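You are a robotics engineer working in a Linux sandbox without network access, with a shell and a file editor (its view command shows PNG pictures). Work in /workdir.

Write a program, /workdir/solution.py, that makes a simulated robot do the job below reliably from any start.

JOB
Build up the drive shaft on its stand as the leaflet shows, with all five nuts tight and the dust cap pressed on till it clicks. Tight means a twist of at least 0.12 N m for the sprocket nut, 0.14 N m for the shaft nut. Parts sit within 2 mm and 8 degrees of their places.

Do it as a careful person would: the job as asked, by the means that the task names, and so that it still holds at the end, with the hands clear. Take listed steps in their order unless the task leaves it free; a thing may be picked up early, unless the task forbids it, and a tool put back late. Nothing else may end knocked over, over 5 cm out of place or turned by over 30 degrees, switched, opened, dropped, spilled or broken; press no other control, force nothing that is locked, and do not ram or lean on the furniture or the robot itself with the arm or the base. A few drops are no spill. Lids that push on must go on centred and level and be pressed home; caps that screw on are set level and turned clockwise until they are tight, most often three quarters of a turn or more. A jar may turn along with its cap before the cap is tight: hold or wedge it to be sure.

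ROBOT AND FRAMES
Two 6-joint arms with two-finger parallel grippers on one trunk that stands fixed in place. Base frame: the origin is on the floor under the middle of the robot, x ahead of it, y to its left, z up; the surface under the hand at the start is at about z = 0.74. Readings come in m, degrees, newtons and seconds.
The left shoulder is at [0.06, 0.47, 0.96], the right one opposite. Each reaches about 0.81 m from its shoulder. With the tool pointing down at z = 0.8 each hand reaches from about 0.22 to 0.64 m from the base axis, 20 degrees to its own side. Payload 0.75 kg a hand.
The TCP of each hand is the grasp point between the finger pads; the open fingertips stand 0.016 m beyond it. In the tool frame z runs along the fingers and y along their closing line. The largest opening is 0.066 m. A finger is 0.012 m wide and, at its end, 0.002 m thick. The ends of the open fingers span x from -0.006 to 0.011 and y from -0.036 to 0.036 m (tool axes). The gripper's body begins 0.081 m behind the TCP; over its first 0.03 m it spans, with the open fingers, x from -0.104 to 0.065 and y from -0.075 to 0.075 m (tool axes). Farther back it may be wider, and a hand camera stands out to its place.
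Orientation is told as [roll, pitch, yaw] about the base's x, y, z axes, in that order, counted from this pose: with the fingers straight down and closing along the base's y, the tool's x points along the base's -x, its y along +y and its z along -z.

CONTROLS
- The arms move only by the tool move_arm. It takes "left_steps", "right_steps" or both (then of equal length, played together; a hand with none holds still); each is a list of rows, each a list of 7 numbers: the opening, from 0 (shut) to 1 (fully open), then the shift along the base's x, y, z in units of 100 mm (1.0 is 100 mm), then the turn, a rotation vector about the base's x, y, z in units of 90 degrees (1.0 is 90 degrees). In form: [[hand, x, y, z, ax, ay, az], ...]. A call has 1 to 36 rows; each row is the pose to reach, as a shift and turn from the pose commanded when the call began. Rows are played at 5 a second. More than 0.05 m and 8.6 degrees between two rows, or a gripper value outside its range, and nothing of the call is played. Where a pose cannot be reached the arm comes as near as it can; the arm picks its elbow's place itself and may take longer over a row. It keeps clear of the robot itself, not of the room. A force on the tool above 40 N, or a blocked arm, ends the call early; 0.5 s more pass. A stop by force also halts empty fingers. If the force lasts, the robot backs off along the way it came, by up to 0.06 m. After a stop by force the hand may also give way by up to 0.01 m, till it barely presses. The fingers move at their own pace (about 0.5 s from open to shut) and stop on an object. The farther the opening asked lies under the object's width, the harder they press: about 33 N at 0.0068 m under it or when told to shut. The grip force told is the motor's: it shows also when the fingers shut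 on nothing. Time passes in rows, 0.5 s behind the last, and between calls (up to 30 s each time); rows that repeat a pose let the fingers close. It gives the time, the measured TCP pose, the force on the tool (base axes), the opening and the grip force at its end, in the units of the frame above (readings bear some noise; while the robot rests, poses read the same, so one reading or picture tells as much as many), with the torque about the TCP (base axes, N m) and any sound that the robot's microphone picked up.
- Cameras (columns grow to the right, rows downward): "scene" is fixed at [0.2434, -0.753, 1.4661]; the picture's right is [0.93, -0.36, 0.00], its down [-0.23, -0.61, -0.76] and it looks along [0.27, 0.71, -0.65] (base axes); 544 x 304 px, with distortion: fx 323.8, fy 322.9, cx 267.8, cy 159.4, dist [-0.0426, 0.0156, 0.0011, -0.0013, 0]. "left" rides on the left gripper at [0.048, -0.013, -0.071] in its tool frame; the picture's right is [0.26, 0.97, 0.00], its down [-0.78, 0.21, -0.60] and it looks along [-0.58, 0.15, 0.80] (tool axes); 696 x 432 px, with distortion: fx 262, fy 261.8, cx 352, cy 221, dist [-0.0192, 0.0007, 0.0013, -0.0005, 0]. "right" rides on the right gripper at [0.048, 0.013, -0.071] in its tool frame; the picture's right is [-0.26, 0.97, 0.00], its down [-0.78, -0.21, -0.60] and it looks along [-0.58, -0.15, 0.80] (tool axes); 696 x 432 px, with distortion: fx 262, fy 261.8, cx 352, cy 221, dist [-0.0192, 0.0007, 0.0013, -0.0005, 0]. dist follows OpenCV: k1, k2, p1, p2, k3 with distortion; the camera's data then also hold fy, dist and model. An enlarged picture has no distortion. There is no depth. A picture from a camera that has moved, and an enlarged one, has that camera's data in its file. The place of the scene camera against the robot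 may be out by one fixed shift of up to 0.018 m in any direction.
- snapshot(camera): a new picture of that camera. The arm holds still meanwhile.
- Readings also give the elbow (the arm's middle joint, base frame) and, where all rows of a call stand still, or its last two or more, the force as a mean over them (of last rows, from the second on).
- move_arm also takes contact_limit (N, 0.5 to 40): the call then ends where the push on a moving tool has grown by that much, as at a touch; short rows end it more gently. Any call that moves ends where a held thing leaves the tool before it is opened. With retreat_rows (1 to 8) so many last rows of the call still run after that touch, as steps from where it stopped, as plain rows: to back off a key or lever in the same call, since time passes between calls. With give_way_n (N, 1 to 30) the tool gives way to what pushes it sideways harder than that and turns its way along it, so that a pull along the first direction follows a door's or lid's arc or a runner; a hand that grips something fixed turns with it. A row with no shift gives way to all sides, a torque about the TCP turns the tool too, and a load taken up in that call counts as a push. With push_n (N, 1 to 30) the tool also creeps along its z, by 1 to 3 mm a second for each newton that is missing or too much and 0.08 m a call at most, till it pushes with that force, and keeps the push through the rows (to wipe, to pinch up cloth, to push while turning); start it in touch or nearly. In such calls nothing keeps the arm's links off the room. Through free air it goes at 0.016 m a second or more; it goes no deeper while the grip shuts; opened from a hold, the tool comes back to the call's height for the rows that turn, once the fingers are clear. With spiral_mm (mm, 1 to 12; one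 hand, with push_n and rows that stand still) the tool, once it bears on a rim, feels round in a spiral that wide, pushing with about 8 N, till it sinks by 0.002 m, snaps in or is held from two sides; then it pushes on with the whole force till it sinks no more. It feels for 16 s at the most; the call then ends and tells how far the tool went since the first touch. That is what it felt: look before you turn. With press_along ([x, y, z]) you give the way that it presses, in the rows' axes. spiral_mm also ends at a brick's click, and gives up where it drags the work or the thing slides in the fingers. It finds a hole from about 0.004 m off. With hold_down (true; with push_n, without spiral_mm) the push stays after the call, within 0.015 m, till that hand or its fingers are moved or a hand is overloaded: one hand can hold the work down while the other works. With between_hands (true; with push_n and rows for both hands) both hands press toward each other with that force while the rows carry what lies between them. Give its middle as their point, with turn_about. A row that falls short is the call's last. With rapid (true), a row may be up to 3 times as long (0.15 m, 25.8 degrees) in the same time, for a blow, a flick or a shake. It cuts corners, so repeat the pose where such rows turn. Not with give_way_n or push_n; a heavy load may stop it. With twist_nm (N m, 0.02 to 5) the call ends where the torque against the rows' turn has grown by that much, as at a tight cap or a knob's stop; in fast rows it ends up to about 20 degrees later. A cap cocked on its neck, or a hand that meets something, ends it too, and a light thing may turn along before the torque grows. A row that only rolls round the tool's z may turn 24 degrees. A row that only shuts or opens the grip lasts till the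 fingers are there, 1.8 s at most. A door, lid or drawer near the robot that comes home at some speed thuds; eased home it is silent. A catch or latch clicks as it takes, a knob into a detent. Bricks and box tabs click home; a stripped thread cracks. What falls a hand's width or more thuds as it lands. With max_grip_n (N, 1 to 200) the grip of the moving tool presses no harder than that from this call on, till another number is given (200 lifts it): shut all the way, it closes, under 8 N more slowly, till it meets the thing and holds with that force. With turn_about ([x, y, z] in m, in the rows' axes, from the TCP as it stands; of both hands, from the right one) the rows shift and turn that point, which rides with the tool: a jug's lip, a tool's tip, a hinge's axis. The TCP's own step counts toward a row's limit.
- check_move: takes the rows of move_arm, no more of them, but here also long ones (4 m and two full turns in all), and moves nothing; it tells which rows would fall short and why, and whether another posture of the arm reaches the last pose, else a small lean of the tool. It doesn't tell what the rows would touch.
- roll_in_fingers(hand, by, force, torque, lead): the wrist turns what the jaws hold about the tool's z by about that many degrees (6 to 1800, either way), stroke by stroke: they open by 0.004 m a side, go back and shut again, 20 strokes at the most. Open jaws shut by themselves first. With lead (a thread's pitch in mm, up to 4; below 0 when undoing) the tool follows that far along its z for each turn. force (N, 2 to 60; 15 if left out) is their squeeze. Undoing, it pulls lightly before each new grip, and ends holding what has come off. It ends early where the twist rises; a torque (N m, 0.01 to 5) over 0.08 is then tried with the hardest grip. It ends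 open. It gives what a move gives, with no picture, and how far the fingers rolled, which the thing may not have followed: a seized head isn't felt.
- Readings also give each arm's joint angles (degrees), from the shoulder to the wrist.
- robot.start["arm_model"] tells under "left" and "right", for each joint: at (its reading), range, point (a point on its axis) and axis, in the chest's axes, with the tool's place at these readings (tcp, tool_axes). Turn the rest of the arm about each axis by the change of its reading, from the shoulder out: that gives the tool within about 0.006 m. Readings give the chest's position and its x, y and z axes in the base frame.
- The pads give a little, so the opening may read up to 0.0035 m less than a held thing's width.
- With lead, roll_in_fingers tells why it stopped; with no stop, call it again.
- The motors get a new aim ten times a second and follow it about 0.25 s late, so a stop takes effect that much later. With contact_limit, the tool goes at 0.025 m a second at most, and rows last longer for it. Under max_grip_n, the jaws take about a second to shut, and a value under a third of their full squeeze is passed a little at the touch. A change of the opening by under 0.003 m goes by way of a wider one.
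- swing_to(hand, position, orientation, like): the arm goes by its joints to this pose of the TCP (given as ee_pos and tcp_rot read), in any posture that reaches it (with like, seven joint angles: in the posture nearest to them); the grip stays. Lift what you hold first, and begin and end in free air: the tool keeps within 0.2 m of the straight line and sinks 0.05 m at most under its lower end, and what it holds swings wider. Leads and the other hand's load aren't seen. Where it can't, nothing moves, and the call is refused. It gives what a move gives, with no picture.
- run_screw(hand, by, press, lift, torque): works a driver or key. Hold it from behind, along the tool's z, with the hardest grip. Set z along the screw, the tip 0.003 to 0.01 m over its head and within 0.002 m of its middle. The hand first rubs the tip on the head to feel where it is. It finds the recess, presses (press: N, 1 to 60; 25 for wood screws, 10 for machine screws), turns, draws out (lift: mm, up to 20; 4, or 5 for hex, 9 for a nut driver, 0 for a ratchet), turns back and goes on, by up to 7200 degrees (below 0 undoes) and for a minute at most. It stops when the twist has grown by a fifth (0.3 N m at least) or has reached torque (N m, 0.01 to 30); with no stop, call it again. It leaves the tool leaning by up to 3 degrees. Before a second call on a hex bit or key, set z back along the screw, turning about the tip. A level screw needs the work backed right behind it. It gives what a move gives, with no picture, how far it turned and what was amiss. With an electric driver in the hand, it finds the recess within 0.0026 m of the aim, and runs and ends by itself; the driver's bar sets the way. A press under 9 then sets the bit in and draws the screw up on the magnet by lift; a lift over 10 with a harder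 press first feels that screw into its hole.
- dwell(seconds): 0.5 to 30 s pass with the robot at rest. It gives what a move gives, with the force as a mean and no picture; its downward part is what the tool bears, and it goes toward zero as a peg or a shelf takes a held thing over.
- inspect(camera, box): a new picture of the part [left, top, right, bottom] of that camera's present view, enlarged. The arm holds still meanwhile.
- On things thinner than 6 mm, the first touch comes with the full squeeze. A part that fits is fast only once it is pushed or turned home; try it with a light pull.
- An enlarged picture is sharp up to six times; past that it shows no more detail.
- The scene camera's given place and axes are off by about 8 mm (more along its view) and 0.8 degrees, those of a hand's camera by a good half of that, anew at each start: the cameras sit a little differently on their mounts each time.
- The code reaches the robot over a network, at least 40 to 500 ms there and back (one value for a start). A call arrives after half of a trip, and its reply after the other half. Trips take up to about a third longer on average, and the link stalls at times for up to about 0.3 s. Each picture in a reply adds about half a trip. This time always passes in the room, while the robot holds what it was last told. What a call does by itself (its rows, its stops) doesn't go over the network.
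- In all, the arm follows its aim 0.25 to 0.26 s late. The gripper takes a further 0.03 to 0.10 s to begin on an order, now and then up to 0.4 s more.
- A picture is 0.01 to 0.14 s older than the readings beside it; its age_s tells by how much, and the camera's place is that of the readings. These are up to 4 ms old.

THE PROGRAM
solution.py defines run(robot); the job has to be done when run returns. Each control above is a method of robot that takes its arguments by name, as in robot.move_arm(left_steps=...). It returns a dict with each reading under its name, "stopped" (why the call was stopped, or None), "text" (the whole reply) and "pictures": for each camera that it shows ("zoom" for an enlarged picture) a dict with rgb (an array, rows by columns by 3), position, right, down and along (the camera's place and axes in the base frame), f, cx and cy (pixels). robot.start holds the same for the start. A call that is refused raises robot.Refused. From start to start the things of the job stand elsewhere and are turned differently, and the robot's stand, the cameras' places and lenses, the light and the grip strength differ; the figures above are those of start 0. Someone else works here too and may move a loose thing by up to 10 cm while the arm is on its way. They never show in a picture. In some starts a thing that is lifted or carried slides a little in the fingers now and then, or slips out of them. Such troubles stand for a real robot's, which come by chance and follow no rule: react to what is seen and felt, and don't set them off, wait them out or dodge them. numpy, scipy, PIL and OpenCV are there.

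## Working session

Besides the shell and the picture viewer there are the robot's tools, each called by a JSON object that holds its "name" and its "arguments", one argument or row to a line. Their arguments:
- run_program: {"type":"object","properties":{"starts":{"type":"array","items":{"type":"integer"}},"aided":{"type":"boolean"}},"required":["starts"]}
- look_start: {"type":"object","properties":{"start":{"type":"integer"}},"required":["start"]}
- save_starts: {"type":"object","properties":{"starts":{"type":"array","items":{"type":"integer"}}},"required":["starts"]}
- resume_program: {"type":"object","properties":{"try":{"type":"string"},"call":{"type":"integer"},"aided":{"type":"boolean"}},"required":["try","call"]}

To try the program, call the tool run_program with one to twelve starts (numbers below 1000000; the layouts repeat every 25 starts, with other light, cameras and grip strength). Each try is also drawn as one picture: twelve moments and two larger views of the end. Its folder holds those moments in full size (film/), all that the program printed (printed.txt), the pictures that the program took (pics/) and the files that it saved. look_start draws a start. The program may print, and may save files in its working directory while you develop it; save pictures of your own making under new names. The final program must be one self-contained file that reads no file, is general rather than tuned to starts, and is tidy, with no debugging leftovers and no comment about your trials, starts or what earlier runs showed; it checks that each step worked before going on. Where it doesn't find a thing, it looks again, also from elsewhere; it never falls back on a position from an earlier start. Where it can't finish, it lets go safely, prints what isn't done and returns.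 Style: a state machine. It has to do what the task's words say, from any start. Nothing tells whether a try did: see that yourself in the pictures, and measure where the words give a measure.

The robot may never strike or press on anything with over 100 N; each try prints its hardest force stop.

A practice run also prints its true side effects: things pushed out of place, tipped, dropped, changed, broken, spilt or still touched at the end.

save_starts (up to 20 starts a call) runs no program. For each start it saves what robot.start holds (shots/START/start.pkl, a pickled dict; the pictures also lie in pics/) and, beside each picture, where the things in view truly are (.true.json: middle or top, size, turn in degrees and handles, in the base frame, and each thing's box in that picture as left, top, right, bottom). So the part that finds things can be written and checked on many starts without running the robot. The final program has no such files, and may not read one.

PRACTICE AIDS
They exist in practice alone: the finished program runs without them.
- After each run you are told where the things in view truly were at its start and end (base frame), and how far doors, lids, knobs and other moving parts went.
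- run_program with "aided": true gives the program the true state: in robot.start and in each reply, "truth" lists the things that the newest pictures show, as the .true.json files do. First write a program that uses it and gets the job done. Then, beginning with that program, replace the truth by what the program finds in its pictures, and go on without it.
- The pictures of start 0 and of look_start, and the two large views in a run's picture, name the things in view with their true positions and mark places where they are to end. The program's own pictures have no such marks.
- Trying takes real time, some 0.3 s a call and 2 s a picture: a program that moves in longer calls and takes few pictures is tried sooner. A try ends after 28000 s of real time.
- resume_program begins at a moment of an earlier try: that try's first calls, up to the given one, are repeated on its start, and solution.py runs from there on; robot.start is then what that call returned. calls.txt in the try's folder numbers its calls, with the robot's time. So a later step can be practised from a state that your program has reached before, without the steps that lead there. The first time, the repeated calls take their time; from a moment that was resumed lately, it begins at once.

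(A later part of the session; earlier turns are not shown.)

```bash
cd /workdir && wc -l src/* && cat src/n_hands.py src/o_mount.py
```

```text
   103 src/a_geom.py
   174 src/b_model.py
   137 src/c_parts.py
   234 src/d_fit.py
   110 src/e_kin.py
   276 src/f_arm.py
    85 src/g_stand.py
   151 src/h_space.py
   181 src/i_cell.py
   336 src/j_plan.py
    58 src/l_survey.py
   216 src/m_find.py
   108 src/n_hands.py
   163 src/o_mount.py
   118 src/p_screw.py
   233 src/z_job.py
  2683 total


# ----------------------------------------------------------------------------
# Taking a part, holding it and putting it down on the mat
# ----------------------------------------------------------------------------

class Lost(Trouble):
    """A part is not where it was thought to be."""

    def __init__(self, part, fallen):
        super().__init__(f"the {part.kind.name} is not where it was")
        self.part, self.fallen = part, fallen


def grips(arm, kind):
    return kind.width - 4 * MM < arm.gap < kind.width_at(0.0) + 6 * MM


def confirm_take(cell, take):
    """Goes over the part and looks at it; tells whether it lies as the take was planned for."""
    arm, part, was = take.arm, take.part, take.part.T
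    cell.travel(arm, drawn_back(take.hand), take.gaps[0])
    view = arm.look(part.centre, part.kind.radius + 14 * MM)
    T, score = refit(cell, part, view)
    note("seen", score, difference(T @ part.kind.middle, was @ part.kind.middle) * U, judge(cell, part.kind, T))  # dev
    show("seen", view, part.kind, T, score)  # dev
    if score < SEEN:
        raise Lost(part, False)
    part.T = T
    change = difference(T @ part.kind.middle, was @ part.kind.middle)
    return norm(change[:3]) < 4.5 * MM and norm(change[3:]) < 9 * DEG and take.crowding(cell.space()) < math.inf


def close_on(arm, part, hand, grip):
    """Brings the open fingers to their place at a part and closes them."""
    arm.move(drawn_back(hand, 1 * MM), learn=False)
    note("down", difference(arm.T, hand) * U, arm.force)  # dev
    if arm.above(hand) > 5.5 * MM:
        raise Trouble(f"the fingers do not get down beside the {part.kind.name}")
    arm.settle(hand, (1.0, 2.0, 1.2))
    note("settled", difference(arm.T, hand) * U)  # dev
    arm.set_gap(part.kind.width - 12 * MM)
    note("closed", arm.gap * 1e3, arm.squeeze, difference(arm.T, hand) * U)  # dev
    if not grips(arm, part.kind):
        raise Trouble(f"the fingers have missed the {part.kind.name}")
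    arm.held, arm.hold, arm.strength, part.mounted = part, inv(grip), arm.squeeze, False


def take_up(cell, take):
    arm, hand = take.arm, take.hand
    close_on(arm, take.part, hand, take.grip)
    arm.move(drawn_back(hand))
    measure_hold(cell, arm, *[inv(take.approach)] * (take.width > take.part.kind.width_at(0.0)))


def measure_hold(cell, arm, *guesses):
    """Looks how the held part sits in the fingers."""
    kind = arm.held.kind
    if not grips(arm, kind):
        raise Trouble(f"the {kind.name} has slipped from the fingers")
    view = arm.look((arm.T @ arm.hold @ kind.middle)[:3, 3], kind.radius + 14 * MM)
    hand = view.frame.T
    T = hand @ arm.hold
    more = [turned_about(shifted(T, slid * MM * hand[:3, 2]), hand[:3, 3], swung * DEG * hand[:3, 1])
            for slid, swung in ((3, 0), (0, -13), (0, 13), (7, 0), (4, -25), (4, 25))]
    found, score = best_fit(kind, [T, *(hand @ hold for hold in guesses)], more, view, [],
                            1.8 * MM, 4 * DEG, None, kind.hexagonal)
    note("hold", score, difference(inv(hand) @ found @ kind.middle, arm.hold @ kind.middle) * U, arm.gap * 1e3, judge(cell, kind, found))  # dev
    show("hold", view, kind, found, score)  # dev
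    if score < SEEN:
        raise Trouble(f"the {kind.name} is not seen in the fingers")
    arm.hold = inv(hand) @ (unspun(found, T) if kind.hexagonal else found)
    return view  # dev


def place_on_mat(cell, arm, seat):
    """Where the held part can be put down as it sits in the fingers: its pose when let go, and at rest."""
    part, space = arm.held, cell.space()
    take = Take(arm, part, np.eye(4), inv(arm.hold), arm.gap + 1 * MM, 4 * MM)
    options = [(cost + effort + 4 * lying, poses) for lying in (False, True)[:1 + part.kind.tall]
               for cost, spot in free_spots(cell, part, arm, seat) for effort, poses in stagings(space, take, spot, lying)]
    if not options:
        raise Trouble(f"there is no place to put the {part.kind.name} down")
    return min(options, key=lambda option: option[0])[1]


def put_down(cell, arm, seat, poses=None):
    """Leaves the held part on the mat, in the planned poses if the way it sits in the fingers allows."""
    def feasible():
        hand, gaps = poses[0] @ inv(arm.hold), (arm.gap + 9 * MM, arm.gap)
        return strain_along(arm, [hand, drawn_back(hand)]) + crowding(cell.space(), arm, shifted(hand, MM * UP), gaps) < math.inf

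    part = arm.held
    poses = poses if poses and feasible() else place_on_mat(cell, arm, seat)
    cell.travel(arm, drawn_back(poses[0] @ inv(arm.hold)))
    measure_hold(cell, arm)
    if not feasible():
        raise Trouble(f"the {part.kind.name} has shifted in the fingers")
    hand = poses[0] @ inv(arm.hold)
    arm.move(shifted(hand, 4 * MM * UP))
    arm.move(hand, learn=False)
    note("set", difference(arm.T, hand) * U, arm.force)  # dev
    if arm.above(hand) > 4 * MM:
        raise Trouble(f"the {part.kind.name} does not get down to the mat")
    part.T, part.shunned, part.vetted = shifted(poses[1], (arm.T - hand)[:3, 3] * [1, 1, 0]), [], True
    arm.held = None
    arm.set_gap(arm.gap + 11 * MM)
    arm.move(drawn_back(hand))


# ----------------------------------------------------------------------------
# Mounting a part on the stand
# ----------------------------------------------------------------------------

LEDGES = np.array([163, 144, 82]) * MM + MAT_TOP
SIDESTEPS = [np.zeros(3)] + [2 * MM * along(a * DEG) for a in (0, 180, 60, 240, 120, 300)]


class Caught(Trouble):
    """A part has come to rest on an edge above its seat."""


def fit_group(view, group, hiding, centre, shift, spins):
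    """Fits shapes that move as one and stay level (shape, pose, matched): the agreement and their displacement."""
    results = []
    for spin in spins:
        frame = Frame(pose(None, centre), shift, 0.1 * DEG, 6 * DEG, 0.7 * MM)
        frame.T = frame.T @ pose(turn_z(spin * DEG))
        bodies = [Body(shape, frame, shifted(T, -centre), matched) for shape, T, matched in group] + hiding
        fit([view], bodies, np.geomspace(2 * shift, 0.6 * MM, 7))
        marks = np.array([agreement([view], body, bodies, 0.3 * MM) for body in bodies if body.matched])
        results.append((marks.prod(1).sum() / (marks[:, 1].sum() + 5), frame.T @ pose(None, -centre)))
    return max(results, key=lambda result: result[0])


def move_stand(cell, shift, spin, parts):
    """Notes that the stand has slid, and that these parts have turned about its axis."""
    for part in cell.parts:
        if part.mounted:
            part.T = shifted(turned_about(part.T, cell.stand.point(0), spin * UP * (part in parts)), shift)
    cell.stand.T = shifted(cell.stand.T, shift)


def sight_sprocket(cell, arm, view, without):
    """Notes how the sprocket and its hub have turned or slid; returns by how much they still seem out of place."""
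    wheel = [cell.mounted(kind) for kind in (SPROCKET_HUB, SPROCKET)]
    if None in wheel or without in wheel:
        return np.zeros(3)
    others = [part for part in cell.parts if part.mounted and part is not without and part not in wheel]
    group = [(part.kind.shape, part.T, part in wheel) for part in wheel + others] + [(SHAFT, cell.stand.T, False)]
    hiding = [Body(without.kind.shape, Frame(arm.T @ arm.hold if arm.held else without.T), None, False, 1.5 * MM)]
    centre = cell.stand.point(0.145)
    score, moved = fit_group(view, group, hiding, centre, 1.5 * MM, (0, -5, 5))
    shift = carry(moved, centre) - centre
    note("wheel", score, shift * 1e3, heading(moved[:, 0]) / DEG)  # dev
    show("wheel", view, SPROCKET, moved @ wheel[1].T, score)  # dev
    if score < SEEN:
        raise Trouble("the sprocket is not seen in its place")
    slid = shift * [1, 1, 0] * (norm(shift[:2]) > 2 * MM)
    move_stand(cell, slid, heading(moved[:, 0]), wheel + [part for part in others if part.kind is SPROCKET_NUT])
    return shift - slid


def find_stand_again(cell, arm):
    """Looks at the stand from the side and notes where it is now."""
    stand, space = cell.stand, cell.space()
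    for gauging in GAUGING:
        T = gauging_pose(arm, stand, *gauging)
        q = arm.model.joints_for(T)
        if q is None or min(space.room(arm, q, arm.gap)) < 0.03:
            continue
        cell.travel(arm, T)
        view, stack = arm.look(stand.point(0.07), 0.125), [part for part in cell.parts if part.mounted]
        group = [(PLATE, stand.T, True), (SHAFT, stand.T, False), *((part.kind.shape, part.T, False) for part in stack)]
        hiding = [Body(part.kind.shape, Frame(part.T), None, False) for part in cell.at_rest() if not part.mounted]
        score, moved = max((fit_group(view, group, hiding, stand.point(0), shift, spins)
                            for shift, spins in ((2 * MM, (0,)), (12 * MM, (0, -10, 10, -20)))), key=lambda result: result[0])
        shift, spin = (carry(moved, stand.point(0)) - stand.point(0)) * [1, 1, 0], heading(moved[:, 0])
        note("stand again", score, shift * 1e3, spin / DEG)  # dev
        if score > SEEN:
            if norm(shift) > 1.5 * MM or abs(spin) > 1.5 * DEG:
                move_stand(cell, shift, spin, stack)
                stand.T = stand.T @ pose(turn_z(spin))
            return
    raise Trouble("the stand is not seen in its place")


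def lower(arm, seat, T, drop):
    """Slides the held part down to drop above T, and feels at each ledge that it has got past."""
    goal = T @ inv(arm.hold)
    heights = [height for height in LEDGES - T[2, 3] if drop + 5 * MM < height < arm.above(goal) - 5 * MM]
    for height in heights + [drop + 0.5 * MM]:
        arm.move(shifted(goal, height * UP), 0.007, learn=False)
        note("lower", height * 1e3, difference(arm.T, shifted(goal, height * UP)) * U, arm.force)  # dev
        caught = arm.above(goal)
        if caught > height + 3.5 * MM:
            goal = ease_in(arm, seat, goal, caught)
            arm.move(shifted(goal, height * UP), 0.007, learn=False)
            if arm.above(goal) > height + 3.5 * MM:
                raise Caught(f"the {seat.kind.name} sticks on its way down")
    return goal


def ease_in(arm, seat, goal, caught):
    """Bears on a part that has caught and turns it to and fro till it sinks; returns the hand's new goal."""
    for angle in (0, 2.5, 5, 7.5, -2.5, -5, -7.5) if seat.keyed else (0, 6, -6):
        turned = turned_about(goal, seat.T[:3, 3], angle * DEG * UP)
        arm.move(shifted(turned, (caught - 9 * MM) * UP), learn=False)
        note("ease", angle, (arm.above(goal) - caught) * 1e3, arm.force)  # dev
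        if arm.above(goal) < caught - 2.5 * MM:
            return turned
    raise Caught(f"the {seat.kind.name} has caught on an edge")


def start_thread(arm, seat, goal):
    """Presses the held nut lightly onto its thread and gives it its first turn."""
    pressed = shifted(goal, -6 * MM * UP)
    arm.move(pressed, 0.004, learn=False)
    note("pressed", difference(arm.T, goal) * U, arm.force)  # dev
    if arm.above(goal) > 2.3 * MM:
        raise Caught(f"the {seat.kind.name} does not meet its thread")
    arm.held.mounted, arm.held = True, None
    turns = [turned_about(pressed, seat.T[:3, 3], -share * seat.twist * UP) for share in eased(seat.twist / (7 * DEG))]
    arm.follow([arm.joints_for(T) for T in turns], learn=False)
    note("turned", difference(arm.T, turns[-1]) * U, arm.force, arm.torque)  # dev
    arm.move(arm.T, learn=False)


def press_cap(arm, goal):
    """Pushes the held cap home; it tells that it is there by its click."""
    for force in (6, 10, 14, 19):
        if not clicked(arm):
            arm.push(force, goal)
            note("push", force, difference(arm.T, goal) * U, arm.force, arm.sounds)  # dev
    arm.push(0, arm.T)
    if not clicked(arm):
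        raise Caught("the dust cap does not click")


def clicked(arm):
    """Whether the last thing heard of the cap was that it went home."""
    words = [word for sound in arm.sounds for word in sound.replace(",", " ").split() if word in ("snap", "click", "pop")]
    return bool(words) and words[-1] != "pop"


def let_go(arm, kind):
    arm.held = None
    arm.set_gap(kind.width + (11 if kind.hexagonal else 8) * MM)
    back_off(arm)


def back_off(arm):
    """Draws the open fingers away from what they were at."""
    for by in (APPROACH, 0.6 * APPROACH, 0.3 * APPROACH):
        if arm.model.joints_for(withdrawn(arm.T, by)) is not None:
            return arm.move(withdrawn(arm.T, by))


def measure_mounted(cell, arm, part, rises=()):
    """Looks at a part on the stand and notes its pose; rises are other heights (mm) at which it may sit."""
    kind = part.kind
    view = arm.look(part.centre, max(kind.radius + 14 * MM, 40 * MM * bool(cell.mounted(SPROCKET))))
    seeming = sight_sprocket(cell, arm, view, part)
    T = shifted(part.T, seeming)
    found, score = best_fit(kind, [T], [shifted(T, rise * MM * UP) for rise in rises], view, cell.scenery(without=part),
                            1.0 * MM, 2.5 * DEG, 1.5 * MM, kind.hexagonal)
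    note("mounted", score, difference(found, T) * U, (found[2, 3] - seeming[2] - MAT_TOP) * 1e3, judge(cell, kind, found))  # dev
    show("mounted", view, kind, found, score)  # dev
    if score < SEEN or norm((found - T)[:2, 3]) > 3 * MM:
        raise Trouble(f"the {kind.name} is not seen on its seat")
    part.T = pose(found[:3, :3], [*part.T[:2, 3], found[2, 3] - seeming[2]])
```

```bash
cd /workdir && cat src/f_arm.py
```

```text
# ----------------------------------------------------------------------------
# Driving an arm. Each joint sticks within a band, so its aim has to lead it
# ----------------------------------------------------------------------------

STICKING = np.array([0.15, 0.76, 0.37, 0.11, 0.14, 0.09]) * DEG
SAG = np.array([0, 1.7, 0, 0, 0, 0]) * DEG
JITTER = np.array([0.4 * MM] * 3 + [0.1 * DEG] * 3)
STIFFNESS = np.array([43, 265, 227, 78, 37, 10.4])
FULL_OPENING = 66 * MM
FINGERS = {side: finger_shape(side) for side in (-1, 1)}


class Trouble(Exception):
    """A step did not work; the state machine decides what comes next."""


class Stopped(Trouble):
    """The robot ended a move early."""


class Leads:
    """How far the joints' aims have to lead the angles at which they are to rest: a Kalman filter.

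    Its state holds the drift of the robot's own aim (shift and turn), each joint's sticking, and its further lag.
    """

    def __init__(self, hand):
        self.hand, self.state = hand, np.r_[-5 * MM * UP, np.zeros(3), STICKING, np.zeros(6)]
        self.doubt = np.diag(np.r_[8 * JITTER, 0.2 * STICKING, 0.3 * STICKING] ** 2)

    def terms(self, q, way):
        J = jacobian(self.hand, q)
        return np.c_[np.linalg.solve(J.T @ J + 1e-6 * np.eye(6), J.T), np.diag(way), np.eye(6)]

    def aim(self, q, way):
        return q + self.terms(q, way) @ self.state - SAG * math.sin(q[1] + ELBOW_SET)

    def age(self, jitters, travel=0.0):
        """Grows the doubt by so many calls' jitter, and by a move of the joints this long."""
        lag = STICKING * math.hypot(0.05, 0.43 * min(travel / (20 * DEG), 1))
        self.doubt += np.diag(np.r_[jitters * JITTER, np.zeros(6), lag] ** 2)

    def learn(self, aim, q, way):
        """Takes in where the joints have come to rest in free air."""
        H, miss = self.terms(q, way), np.clip(aim - self.aim(q, way), -3 * DEG, 3 * DEG)
        noise = (H[:, :6] * JITTER ** 2) @ H[:, :6].T \
            + np.diag((0.05 * DEG) ** 2 + (STICKING * np.where(np.abs(way) == 1, 0.08, 0.6)) ** 2)
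        if miss @ np.linalg.solve(H @ self.doubt @ H.T + noise, miss) > 30:
            self.age(5)
        gain = np.linalg.solve(H @ self.doubt @ H.T + noise, H @ self.doubt).T
        self.state, self.doubt = self.state + gain @ miss, self.doubt - gain @ H @ self.doubt

    def lift(self, by):
        self.state[2] += by
        self.doubt[2, 2] += by ** 2


class Arm:
    def __init__(self, robot, hand):
        self.robot, self.hand, self.model = robot, hand, ArmModel(hand)
        self.mount = self.told_mount = nominal_mount(hand)
        self.first_picture = robot.start["pictures"][hand]
        self.sounds, self.strength = [], 33.0
        self.note(robot.start)
        self.aim, self.way, self.leads = self.q.copy(), np.zeros(6), Leads(hand)
        self.opening = 1.0
        self.held, self.hold = None, None

    def note(self, reply):
        self.reply, self.q = reply, read_joints(reply, self.hand)
        self.refine(read_hand(reply, self.hand))
        self.gap = reply[self.hand + "_finger_gap"]
        self.squeeze = reply[self.hand + "_grasp_force"]
        self.force = np.array(reply.get(self.hand + "_mean force", reply[self.hand + "_ft_force"]))
        self.torque = np.array(reply[self.hand + "_wrist_torque"])
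        self.sounds += [str(reply["heard"])] if reply.get("heard") else []

    def refine(self, told):
        """The joint angles are told coarsely; a told pose of the hand gives them more finely."""
        J = jacobian(self.hand, self.q) * np.array([1, 1, 1, 0.3, 0.3, 0.3])[:, None]
        miss = difference(told, chain(self.hand, self.q)[0]) * [1, 1, 1, 0.3, 0.3, 0.3]
        self.q = self.q + np.linalg.solve(J.T @ J + 1e-5 * np.eye(6), J.T @ miss)

    @property
    def T(self):
        return self.model.hand_at(self.q)

    def joints_for(self, T):
        q = self.model.joints_for(T)
        if q is None:
            raise Trouble(f"the {self.hand} arm cannot reach {T[:3, 3].round(3)}")
        return q

    def send(self, aims, openings=None, rapid=False):
        """Plays joint aims as rows."""
        openings = [self.opening] * len(aims) if openings is None else openings
        steps, last = [], self.aim
        for aim, opening in zip(aims, openings):
            size = difference(self.tool_pose(aim), self.tool_pose(last)) / (3 if rapid else 1)
            count = math.ceil(max(norm(size[:3]) / 0.046, norm(size[3:]) / (8.2 * DEG), 1))
            steps += [(last + (aim - last) * (k + 1) / count, opening) for k in range(count)]
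            last = aim
        for first in range(0, len(steps), 36):
            origin, part = self.tool_pose(self.aim), steps[first:first + 36]
            rows = [[float(opening), *(difference(self.tool_pose(aim), origin) * ([10] * 3 + [2 / math.pi] * 3))]
                    for aim, opening in part]
            self.note(self.robot.move_arm(**{self.hand + "_steps": rows, **({"rapid": True} if rapid else {})}))
            self.leads.age(0.66, np.abs(part[-1][0] - self.aim).max())
            self.aim, self.opening = part[-1]
            reason = self.reply["stopped"] or next((name for name in self.reply if "out of reach" in name), None)
            if reason:
                self.way = np.zeros(6)
                self.aim = self.leads.aim(self.q, self.way)
                self.leads.age(12)
                raise Stopped(f"the {self.hand} arm was stopped: {reason}")

    def tool_pose(self, q):
        return chain(self.hand, q)[0] @ inv(TCP_TO_HAND)

    def follow(self, path, learn=True, sway=0.0):
        """Moves through these joint angles, one a row; with sway the wrist rocks the fingertips to and fro by so much."""
        path, start, before = np.array(path), self.q, self.way.copy()
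        rocking = np.r_[np.zeros(3), np.linalg.lstsq(jacobian(self.hand, start)[3:, 3:], self.T[:3, 1], 0.02)[0]] / WRIST
        aims = []
        for k, q in enumerate(path):
            ahead = path[min(k + 2, len(path) - 1)] - (path[k - 1] if k else start)
            self.way = np.where(np.abs(ahead) > 0.025 * DEG, np.sign(ahead), self.way)
            if k == 0 and (self.way != before)[:3].any() and np.abs(path[-1] - start).max() < 15 * DEG:
                aims.append(self.leads.aim(start, 0.8 * self.way))
            aims.append(self.leads.aim(q, self.way) - sway * rocking * (-1) ** ((len(path) - k) // 2))
        self.way = np.where(np.abs(path[-1] - start) > 0.025 * DEG, self.way, 0.5 * self.way)
        aims[-1] = self.leads.aim(path[-1], self.way)
        self.send(aims)
        if learn:
            self.leads.learn(self.aim, self.q, self.way)

    def cycle(self, rows):
        """Plays rows of joint angles and finger gaps; where a row repeats the angles only the fingers move."""
        aims, last = [], self.q
        for q, _ in rows:
            self.way = np.where(np.abs(q - last) > 0.025 * DEG, np.sign(q - last), self.way)
            aims.append(self.leads.aim(q, self.way))
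            last = q
        self.send(aims, [gap / FULL_OPENING for _, gap in rows], rapid=True)

    def straight(self, T, pace):
        """The joint angles along a straight way to T, gentle at both ends; pace is the longest step."""
        start, step = self.T, difference(T, self.T)
        shares = eased(max(norm(step[:3]) / pace, norm(step[3:]) / (6.5 * DEG)))
        return [self.joints_for(nudged(start, share * step)) for share in shares]

    def sweep(self, corners):
        """The joint angles along turns of all joints from corner to corner."""
        path, start = [], self.q
        for q in corners:
            size = difference(chain(self.hand, q)[0], chain(self.hand, start)[0])
            rows = max(norm(size[:3]) / 0.04, norm(size[3:]) / (8 * DEG), np.abs(q - start).max() / (12 * DEG))
            path += [start + share * (q - start) for share in eased(rows)]
            start = q
        return path

    def move(self, T, pace=0.012, learn=True):
        self.follow(self.straight(T, pace), learn)

    def thread(self, guide, by, rows, sway):
        """Moves up or down the vertical through the pose guide, with a rocking wrist; returns how far it got."""
        was = self.above(guide)
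        self.follow([self.joints_for(shifted(guide, (was + by * (k + 1) / rows) * UP)) for k in range(rows)], False, sway)
        return self.above(guide) - was

    def above(self, T):
        return self.T[2, 3] - T[2, 3]

    def settle(self, T, within):
        """Corrects till the hand rests near T, mostly by the joints that stick least.

        within gives the leeway in mm: across the fingers, along their closing line and in height.
        """
        level = turn_z(math.pi / 2 - heading(T[:, 1]))
        weight = np.kron(np.eye(2), level) / np.r_[np.array(within) * MM, [0.6 * DEG] * 3][:, None]
        for _ in range(6):
            miss = weight @ difference(T, self.T)
            if np.abs(miss).max() < 1:
                return
            J = weight @ jacobian(self.hand, self.q + self.model.zeros)
            options = []
            for held in ([], [1], [2], [1, 2]):
                free = [j for j in range(6) if j not in held]
                step = np.zeros(6)
                step[free] = np.linalg.solve(J[:, free].T @ J[:, free] + np.eye(len(free)) / (2 * DEG) ** 2,
                                             J[:, free].T @ miss)
                turning_back = sum(step[j] * self.way[j] < 0 for j in (1, 2))
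                options.append((norm(miss - J @ step) ** 2 + 0.1 * len(free) + 0.25 * turning_back, step))
            self.follow([self.q + min(options, key=lambda option: option[0])[1]])

    def push(self, force, T):
        """Aims past T so that the soft joints bear down on what the hand touches with this force."""
        q = self.joints_for(T)
        strain = jacobian(self.hand, q + self.model.zeros)[2] * -force / STIFFNESS
        self.way = np.where(np.abs(strain) > 0.3 * DEG, np.sign(strain), self.way)
        aim = self.leads.aim(q, self.way) + strain
        self.send([self.aim + share * (aim - self.aim) for share in (0.3, 0.7, 1, 1, 1)])

    def set_gap(self, gap):
        self.send([self.aim] * 2, [float(np.clip(gap / FULL_OPENING, 0, 1))] * 2)

    def correct(self, seeming):
        """Shifts the arm's model so that what seemed this far out of its place is in it."""
        self.model = ArmModel(self.hand, self.model.errors - np.r_[np.zeros(6), seeming, np.zeros(9)])

    def fingers(self, frame, matched=False, gap=None):
        return [Body(shape, frame, pose(None, [0, side * (gap or self.gap) / 2, 0]), matched,
                     -0.2 * MM if matched else 0.5 * MM) for side, shape in FINGERS.items()]

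    def window(self, T, centre, radius):
        """The camera's view with the hand at T, and the box in it that holds this sphere."""
        wide = View(self.first_picture, Frame(T), self.mount)
        middle = wide.project(centre)
        oblique = 1 + 0.6 * norm((middle - wide.centre) / wide.f) ** 2
        half = np.clip(radius * wide.scale_at(centre) * oblique / (wide.size[1] / 2), 1 / 6, 1) * wide.size / 2
        middle = np.clip(middle, half, wide.size - half)
        return wide, np.r_[middle - half, middle + half].round()

    def look(self, centre=None, radius=None):
        """A picture from the hand's camera, enlarged about a sphere if one is given; its frame is the hand's."""
        if centre is None:
            reply = self.robot.snapshot(camera=self.hand)
            picture = dict(reply["pictures"][self.hand])
            picture.update(cx=picture["cx"] - 0.5, cy=picture["cy"] - 0.5)
        else:
            reply = self.robot.inspect(camera=self.hand, box=[int(x) for x in self.window(self.T, centre, radius)[1]])
            picture = reply["pictures"]["zoom"]
        self.sounds += [str(reply["heard"])] if reply.get("heard") else []
        self.refine(read_camera(picture) @ inv(self.told_mount))
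        view = View(picture, Frame(self.T), self.mount)
        view.arm, view.q, view.fingers = self, self.q, self.fingers(view.frame)
        view.picture = picture  # dev
        return view

    def measure_mount(self):
        """Finds how the camera sits on the hand from the look of the fingers."""
        self.set_gap(0.6 * FULL_OPENING)
        view = self.look(self.T[:3, 3], 0.034)
        fingers = self.fingers(Frame(np.eye(4)), matched=True)
        view.offset, view.fingers, results = np.eye(4), [], []
        for shift in itertools.product((-4 * MM, 4 * MM), repeat=3):
            view.frame = Frame(self.told_mount, 5 * MM, 0.35 * DEG)
            view.frame.T = shifted(self.told_mount, shift)
            fit([view], fingers, np.array([6, 4, 2, 1, 0.5]) * MM)
            results.append((np.mean([agreement([view], body, fingers)[0] for body in fingers]), view.frame.T))
        score, mount = max(results, key=lambda result: result[0])
        self.set_gap(FULL_OPENING)
        if score > 0.45:
            self.mount = mount
        return score > 0.45


def eased(rows):
    """Shares of a way, one a row, for so many full steps and a gentle start and end."""
    count = max(1, math.ceil(rows + min(rows, 2.0) * 0.75))
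    speeds = np.minimum(np.minimum(np.arange(count), np.arange(count)[::-1]) + 1.0, 2.5)
    return np.cumsum(speeds) / speeds.sum()


def hand_pose(place, azimuth, lean=0.0):
    """The fingers point down, leaned out toward azimuth, and close across that direction."""
    return pose(turn_z(azimuth) @ turn_y(-lean) @ TOOL_DOWN, place)


def viewing_pose(arm, target, azimuth, dip, distance, roll=0.0, raised=0.0):
    """A pose of the hand whose camera sees target from this direction, raised above the picture's middle."""
    R = hand_pose(target, azimuth, 55 * DEG - dip + raised)[:3, :3] @ turn_z(roll)
    eye = target - distance * (along(azimuth) * math.cos(dip) - UP * math.sin(dip))
    return pose(R, eye - R @ arm.mount[:3, 3])
```

```bash
cd /workdir && cat src/z_job.py src/p_screw.py
```

```text
# ----------------------------------------------------------------------------
# The state machine: each state does one thing, checks it and names the next
# ----------------------------------------------------------------------------

class Job:
    SETBACKS, SEARCHES = 16, 5

    def __init__(self, robot):
        self.cell, self.troubles = Cell(robot), (Trouble, robot.Refused, ValueError, np.linalg.LinAlgError)
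        self.unready, self.ungauged = list(self.cell.arms.values()), list(self.cell.arms.values())
        self.done, self.setbacks, self.searches, self.trouble = 0, 0, 0, None
        self.last_seen, self.fallen = None, False
        self.seat = self.take = self.staging = self.target = self.goal = None
        self.catches = self.checks = self.looks = 0

    def run(self):
        state = self.calibrate
        while state:
            try:
                enter(self, state)  # dev
                state = state()
            except self.troubles as trouble:
                blame(trouble)  # dev
                self.trouble, self.setbacks = trouble, self.setbacks + 1
                state = self.recover if self.setbacks <= self.SETBACKS else self.finish

    @property
    def arm(self):
        return self.take.arm

    @property
    def part(self):
        return self.take.part

    def calibrate(self):
        """Measures the cameras' mounts and the arms' errors, and finds the stand."""
        while self.unready:
            ready_arm(self.unready[0])
            self.unready.pop(0)
        while self.ungauged:
            gauge_arm(self.cell, self.ungauged[0])
            self.ungauged.pop(0)
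        return self.plan

    def search(self):
        """Looks for the parts whose places are not known: first near where one was lost, then all over the table."""
        cell, twist = self.cell, (0, 12, -12)[self.searches % 3] * DEG
        near, self.last_seen, self.searches = self.last_seen, None, self.searches + 1
        spots = table_spots(cell) if near is None else table_spots(cell, near, 0.14)
        find_parts(cell, survey(cell, spots, twist), spots, self.fallen or self.searches > 2)
        return self.plan

    def plan(self):
        """Chooses the next part to take, and how."""
        cell, self.take = self.cell, None
        if self.done == len(LEAFLET):
            return self.finish
        self.seat, missing = Seat(cell, *LEAFLET[self.done]), cell.missing()
        at_hand = any(part.kind is self.seat.kind and not part.mounted for part in cell.parts)
        if missing and self.searches < (3 if at_hand else self.SEARCHES):
            return self.search
        if not at_hand:
            self.trouble = Trouble(f"no {self.seat.kind.name} is to be found")
            return self.finish
        cost, self.take, *poses = plan_step(cell, self.seat)
        if self.take is None:
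            part = next(part for part in cell.parts if part.kind is self.seat.kind and not part.mounted)
            raise Lost(part, False) if self.setbacks % 2 == 0 else Trouble(f"no arm gets at the {part.kind.name}")
        self.staging, self.catches, self.checks = poses if poses[0] is not None else None, 0, 0
        note("plan", self.part.kind.name, cost, self.arm.hand, self.take.lean / DEG, self.part.centre * 1e3, self.staging and self.staging[1][:3, 3] * 1e3)  # dev
        return self.approach

    def approach(self):
        """Goes over the part and makes sure that it lies as planned for."""
        self.looks += 1
        if confirm_take(self.cell, self.take):
            return self.pick
        if self.looks > 4:
            raise Trouble(f"the {self.part.kind.name} looks different each time")
        return self.plan

    def pick(self):
        self.looks = 0
        take_up(self.cell, self.take)
        return self.stage if self.staging else self.carry

    def stage(self):
        """Puts the part down on the mat, to be taken anew."""
        poses, self.staging = self.staging, None
        put_down(self.cell, self.arm, self.seat, poses)
        return self.plan

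    def carry(self):
        """Brings the part over its seat."""
        self.seat = Seat(self.cell, *LEAFLET[self.done])
        cost, self.target, _ = self.seat.best(self.arm, inv(self.arm.hold))
        note("carry", cost)  # dev
        if cost == math.inf or self.part.kind is not self.seat.kind or self.catches >= len(SIDESTEPS):
            return self.stage
        self.cell.travel(self.arm, shifted(self.target @ inv(self.arm.hold), (self.seat.rise + HOVER) * UP))
        return self.align

    def align(self):
        """Looks at the part and its seat once more, and sets the part just above the tip that it goes over."""
        cell, arm, seeming = self.cell, self.arm, np.zeros(3)
        measure_hold(cell, arm)
        peek(cell, arm, self.seat)  # dev
        if cell.mounted(SPROCKET):
            seeming = sight_sprocket(cell, arm, arm.look(self.seat.T[:3, 3], 45 * MM), self.part)
            self.seat = Seat(cell, *LEAFLET[self.done])
        self.target = pose(self.target[:3, :3], self.seat.T[:3, 3] + seeming + SIDESTEPS[self.catches])
        if self.seat.judge(arm, self.target @ inv(arm.hold))[0] == math.inf:
            raise Trouble(f"the {self.part.kind.name} has shifted in the fingers")
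        top = shifted(self.target @ inv(arm.hold), (self.seat.rise + 4 * MM) * UP)
        arm.move(top)
        arm.settle(top, (0.8, 0.8, 2.0))
        note("top", difference(arm.T, top) * U)  # dev
        return self.mount

    def mount(self):
        """Slides the part onto its seat, starts its thread or presses it home, and lets go."""
        arm, part, seat = self.arm, self.part, self.seat
        drop = seat.judge(arm, self.target @ inv(arm.hold))[1]
        arm.sounds.clear()
        self.goal = lower(arm, seat, self.target, drop)
        part.T = pose((self.goal @ arm.hold)[:3, :3], seat.T[:3, 3])
        if part.kind in THREADS:
            start_thread(arm, seat, self.goal)
        elif part.kind is CAP:
            press_cap(arm, self.goal)
        part.mounted = True
        let_go(arm, part.kind)
        return self.check

    def check(self):
        """Looks whether the part sits on its seat."""
        cell, arm, part = self.cell, self.arm, self.part
        self.checks += 1
        if self.checks > 1:
            find_stand_again(cell, arm)
            self.seat = Seat(cell, *LEAFLET[self.done])
            cell.travel(arm, withdrawn(self.target @ inv(arm.hold), APPROACH + 10 * MM * self.checks))
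        if self.checks > 4:
            raise Lost(part, True)
        rises = [rise for rise in (3.5, 7, 11, 15, 20, -3) if rise < self.seat.rise / MM + 2]
        measure_mounted(cell, arm, part, rises)
        self.checks = 0
        high = part.T[2, 3] - self.seat.T[2, 3]
        if high > (2.5 if part.kind in THREADS else 1.9) * MM or part.kind is CAP and not clicked(arm):
            self.setbacks += 1
            return self.regrip if self.setbacks <= self.SETBACKS else self.finish
        return self.screw if part.kind in THREADS else self.advance

    def regrip(self):
        """Takes hold again of a part that has not reached its seat."""
        arm, part = self.arm, self.part
        place = pose(self.target[:3, :3], part.T[:3, 3])
        hand = unspun(place, self.goal @ arm.hold) @ self.take.grip
        self.cell.travel(arm, withdrawn(hand, 0.6 * APPROACH), part.kind.width + 9 * MM)
        close_on(arm, part, hand, self.take.grip)
        return self.mount

    def screw(self):
        screw_down(self.cell, self.part, self.seat.final)
        return self.advance

    def advance(self):
        """Books the step as done."""
        self.part.T = pose(turn_z(heading(self.part.T[:, 0])), [*self.part.T[:2, 3], self.seat.final])
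        self.done, self.setbacks, self.searches, self.fallen = self.done + 1, 0, 0, False
        return self.plan

    def recover(self):
        """Gets the hands free after a trouble, and chooses where to go on."""
        cell, trouble = self.cell, self.trouble
        if self.ungauged:
            return self.calibrate
        if self.take and not self.part.mounted and not self.arm.held:
            self.part.shunned.append(self.take.hand)
        for arm in cell.arms.values():
            if arm.held and not grips(arm, arm.held.kind):
                arm.held.T = arm.T @ arm.hold
                trouble, arm.held = Lost(arm.held, True), None
        if isinstance(trouble, Lost) and trouble.part in cell.parts:
            cell.parts.remove(trouble.part)
            cell.doubted.append(trouble.part)
            self.last_seen, self.fallen, self.searches, self.take = trouble.part.centre, trouble.fallen, 0, None
        self.catches = min(self.catches + isinstance(trouble, Caught), len(SIDESTEPS))
        for arm in cell.arms.values():
            get_clear(cell, arm)
        if self.take and self.arm.held:
            return self.carry
        return self.check if self.take and self.part.mounted else self.plan

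    def finish(self):
        """Leaves nothing in the hands, draws both arms back and says what is left undone."""
        cell = self.cell
        for arm in sorted(cell.arms.values(), key=lambda arm: arm.held is None) if cell.board is not None else ():
            try:
                if self.done < len(LEAFLET):
                    get_clear(cell, arm)
                if arm.held:
                    put_down(cell, arm, self.seat)
                cell.park(arm)
            except self.troubles as trouble:
                print(f"The {arm.hand} arm could not be cleared: {trouble}.")
        if self.done == len(LEAFLET):
            print("The drive shaft is built up, its five nuts are tight and the dust cap has clicked home.")
        else:
            print(f"Stopped, as {self.trouble}. Not done: {', '.join(step[0].name for step in LEAFLET[self.done:])}.")


def get_clear(cell, arm):
    """Lifts a held part off the stand or the mat; an empty hand opens and draws back."""
    if cell.parked(arm):
        return
    if arm.held:
        part = arm.T @ arm.hold
        on_shaft = norm((part[:3, 3] - cell.stand.point(0))[:2]) < 8 * MM
        rise = MAT_TOP + (SHAFT_TIP + HOVER if on_shaft else 0.04) - part[2, 3]
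        arm.move(shifted(arm.T, max(rise, 15 * MM * (not on_shaft)) * UP), 0.01, learn=False)
        return
    if arm.squeeze > 3:
        arm.move(arm.T, learn=False)
        arm.set_gap(arm.gap + 9 * MM)
    if min(cell.space().room(arm, arm.q, arm.gap)) < 0.02:
        back_off(arm)


def run(robot):
    Job(robot).run()


# ----------------------------------------------------------------------------
# Running a nut down. The jaws are the torque wrench: a tight nut wedges them
# apart, which at this squeeze takes over 0.2 N m
# ----------------------------------------------------------------------------

WRENCH_SQUEEZE, WEDGED, DOWN = 22.0, 1.0 * MM, 1.0 * MM


class Wrench:
    """A hand that turns one nut stroke by stroke."""

    def __init__(self, cell, nut, final):
        self.cell, self.nut, self.final, self.pitch = cell, nut, final, THREADS[nut.kind]
        self.strokes = plan_strokes(cell, nut, final)[1]
        if self.strokes is None:
            raise Trouble(f"no arm can turn the {nut.kind.name}")
        self.arm, self.span = self.strokes.arm, self.strokes.span
        self.wide = nut.kind.width + 12 * MM
        self.shut = nut.kind.width - 6.8 * MM * WRENCH_SQUEEZE / max(self.arm.strength, WRENCH_SQUEEZE)
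        self.at, self.torques = self.span / 2, []
        note("wrench", self.arm.hand, self.strokes.lean / DEG, self.span / DEG, (self.strokes.lowest - final) * 1e3, self.shut * 1e3)  # dev

    def hand(self, turned):
        return self.strokes.hand(turned, self.nut.T[2, 3])

    def turns_left(self):
        return (self.nut.T[2, 3] - self.final) / self.pitch

    def come_near(self):
        self.cell.travel(self.arm, withdrawn(self.hand(self.at), 0.6 * APPROACH), self.wide)
        self.look()
        self.arm.move(self.hand(self.at))
        self.arm.settle(self.hand(self.at), (1.2, 1.5, 1.2))

    def look(self):
        self.arm.set_gap(self.wide)
        measure_mounted(self.cell, self.arm, self.nut, (-2, 2, -4, 4))
        self.strokes.axis = self.nut.centre

    def square(self):
        """How far into a stroke the jaws are square to the nut's flats."""
        return (self.strokes.azimuth - heading(self.nut.T[:, 0]) - 30 * DEG + 4 * DEG) % (60 * DEG) - 4 * DEG

    def swing_back(self, to):
        """The rows that open the jaws, take them back along the stroke and close them."""
        rows = [(self.arm.joints_for(self.hand(self.at + share * (to - self.at))), self.wide)
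                for share in (0, *eased(abs(to - self.at) / (24 * DEG)))]
        self.at = to
        return rows + [rows[-1], (rows[-1][0], self.shut)]

    def swing_on(self, to, step=24 * DEG):
        """The rows that turn the nut with the closed jaws."""
        rows = []
        for turned in self.at + (to - self.at) * eased((to - self.at) / step):
            sunk = min(self.pitch * (turned - self.at) / (2 * math.pi), max(self.nut.T[2, 3] - self.final, 0))
            self.nut.T = shifted(self.nut.T, -sunk * UP) @ pose(turn_z(self.at - turned))
            self.at = turned
            rows.append((self.arm.joints_for(self.hand(turned)), self.shut))
        return rows + rows[-1:]

    def spin_down(self, turns):
        """Quick strokes, for no more than so many turns."""
        left, start, rows = 2 * math.pi * turns, self.square(), []
        while left >= self.span - start:
            left -= self.span - start
            rows += self.swing_back(start) + self.swing_on(self.span)
            start = 0.0
            if len(rows) > 20 or left < self.span:
                self.arm.cycle(rows)
                self.torques.append(self.arm.torque[2])
                note("spin", len(rows), left / DEG, self.arm.gap * 1e3, self.arm.squeeze, self.arm.torque[2], self.arm.force, difference(self.arm.T, self.hand(self.at))[:3] * 1e3)  # dev
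                rows = []
                if self.arm.gap > self.nut.kind.width + WEDGED:
                    return

    def tighten(self, turns):
        """Short steps, for about so many turns; tells what ended them early: "wedged" jaws or a "stiff" turn."""
        arm, left, start = self.arm, 2 * math.pi * turns, self.square()
        while left > 0:
            arm.cycle(self.swing_back(start))
            least, count = arm.gap, max(1, round((self.span - start) / (15 * DEG)))
            note("grip", start / DEG, arm.gap * 1e3, arm.squeeze, arm.torque[2])  # dev
            if not grips(arm, self.nut.kind):
                raise Trouble(f"the jaws have missed the {self.nut.kind.name}")
            for turned in np.linspace(start, self.span, count + 1)[1:]:
                arm.follow([q for q, _ in self.swing_on(turned, 12 * DEG)[:-1]], learn=False)
                note("step", turned / DEG, arm.gap * 1e3, arm.squeeze, arm.torque[2], arm.force)  # dev
                if arm.gap > least + WEDGED:
                    return "wedged"
                if self.torques and arm.torque[2] > np.median(self.torques) + 0.3:
                    return "stiff"
                least = min(least, arm.gap)
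                self.torques.append(arm.torque[2])
            left, start = left - (self.span - start), 0.0
        return None


def screw_down(cell, nut, final):
    """Runs a started nut down and makes it tight."""
    wrench = Wrench(cell, nut, final)
    wrench.come_near()
    counted, stiff = wrench.turns_left(), 0
    for _ in range(9):
        seen, ending = wrench.turns_left(), None
        left = seen if seen > counted + 1 else min(seen, counted)
        if left > 1.05:
            wrench.spin_down(min(left - 0.6, 3.05))
        else:
            ending = wrench.tighten(1.0)
        counted = wrench.turns_left() - seen + left
        wrench.look()
        note("round", ending, seen, counted, wrench.turns_left())  # dev
        stiff += ending == "stiff"
        if (ending == "wedged" or ending and stiff > 1) and nut.T[2, 3] < final + DOWN:
            return back_off(wrench.arm)
    raise Trouble(f"the {nut.kind.name} does not get tight")
```

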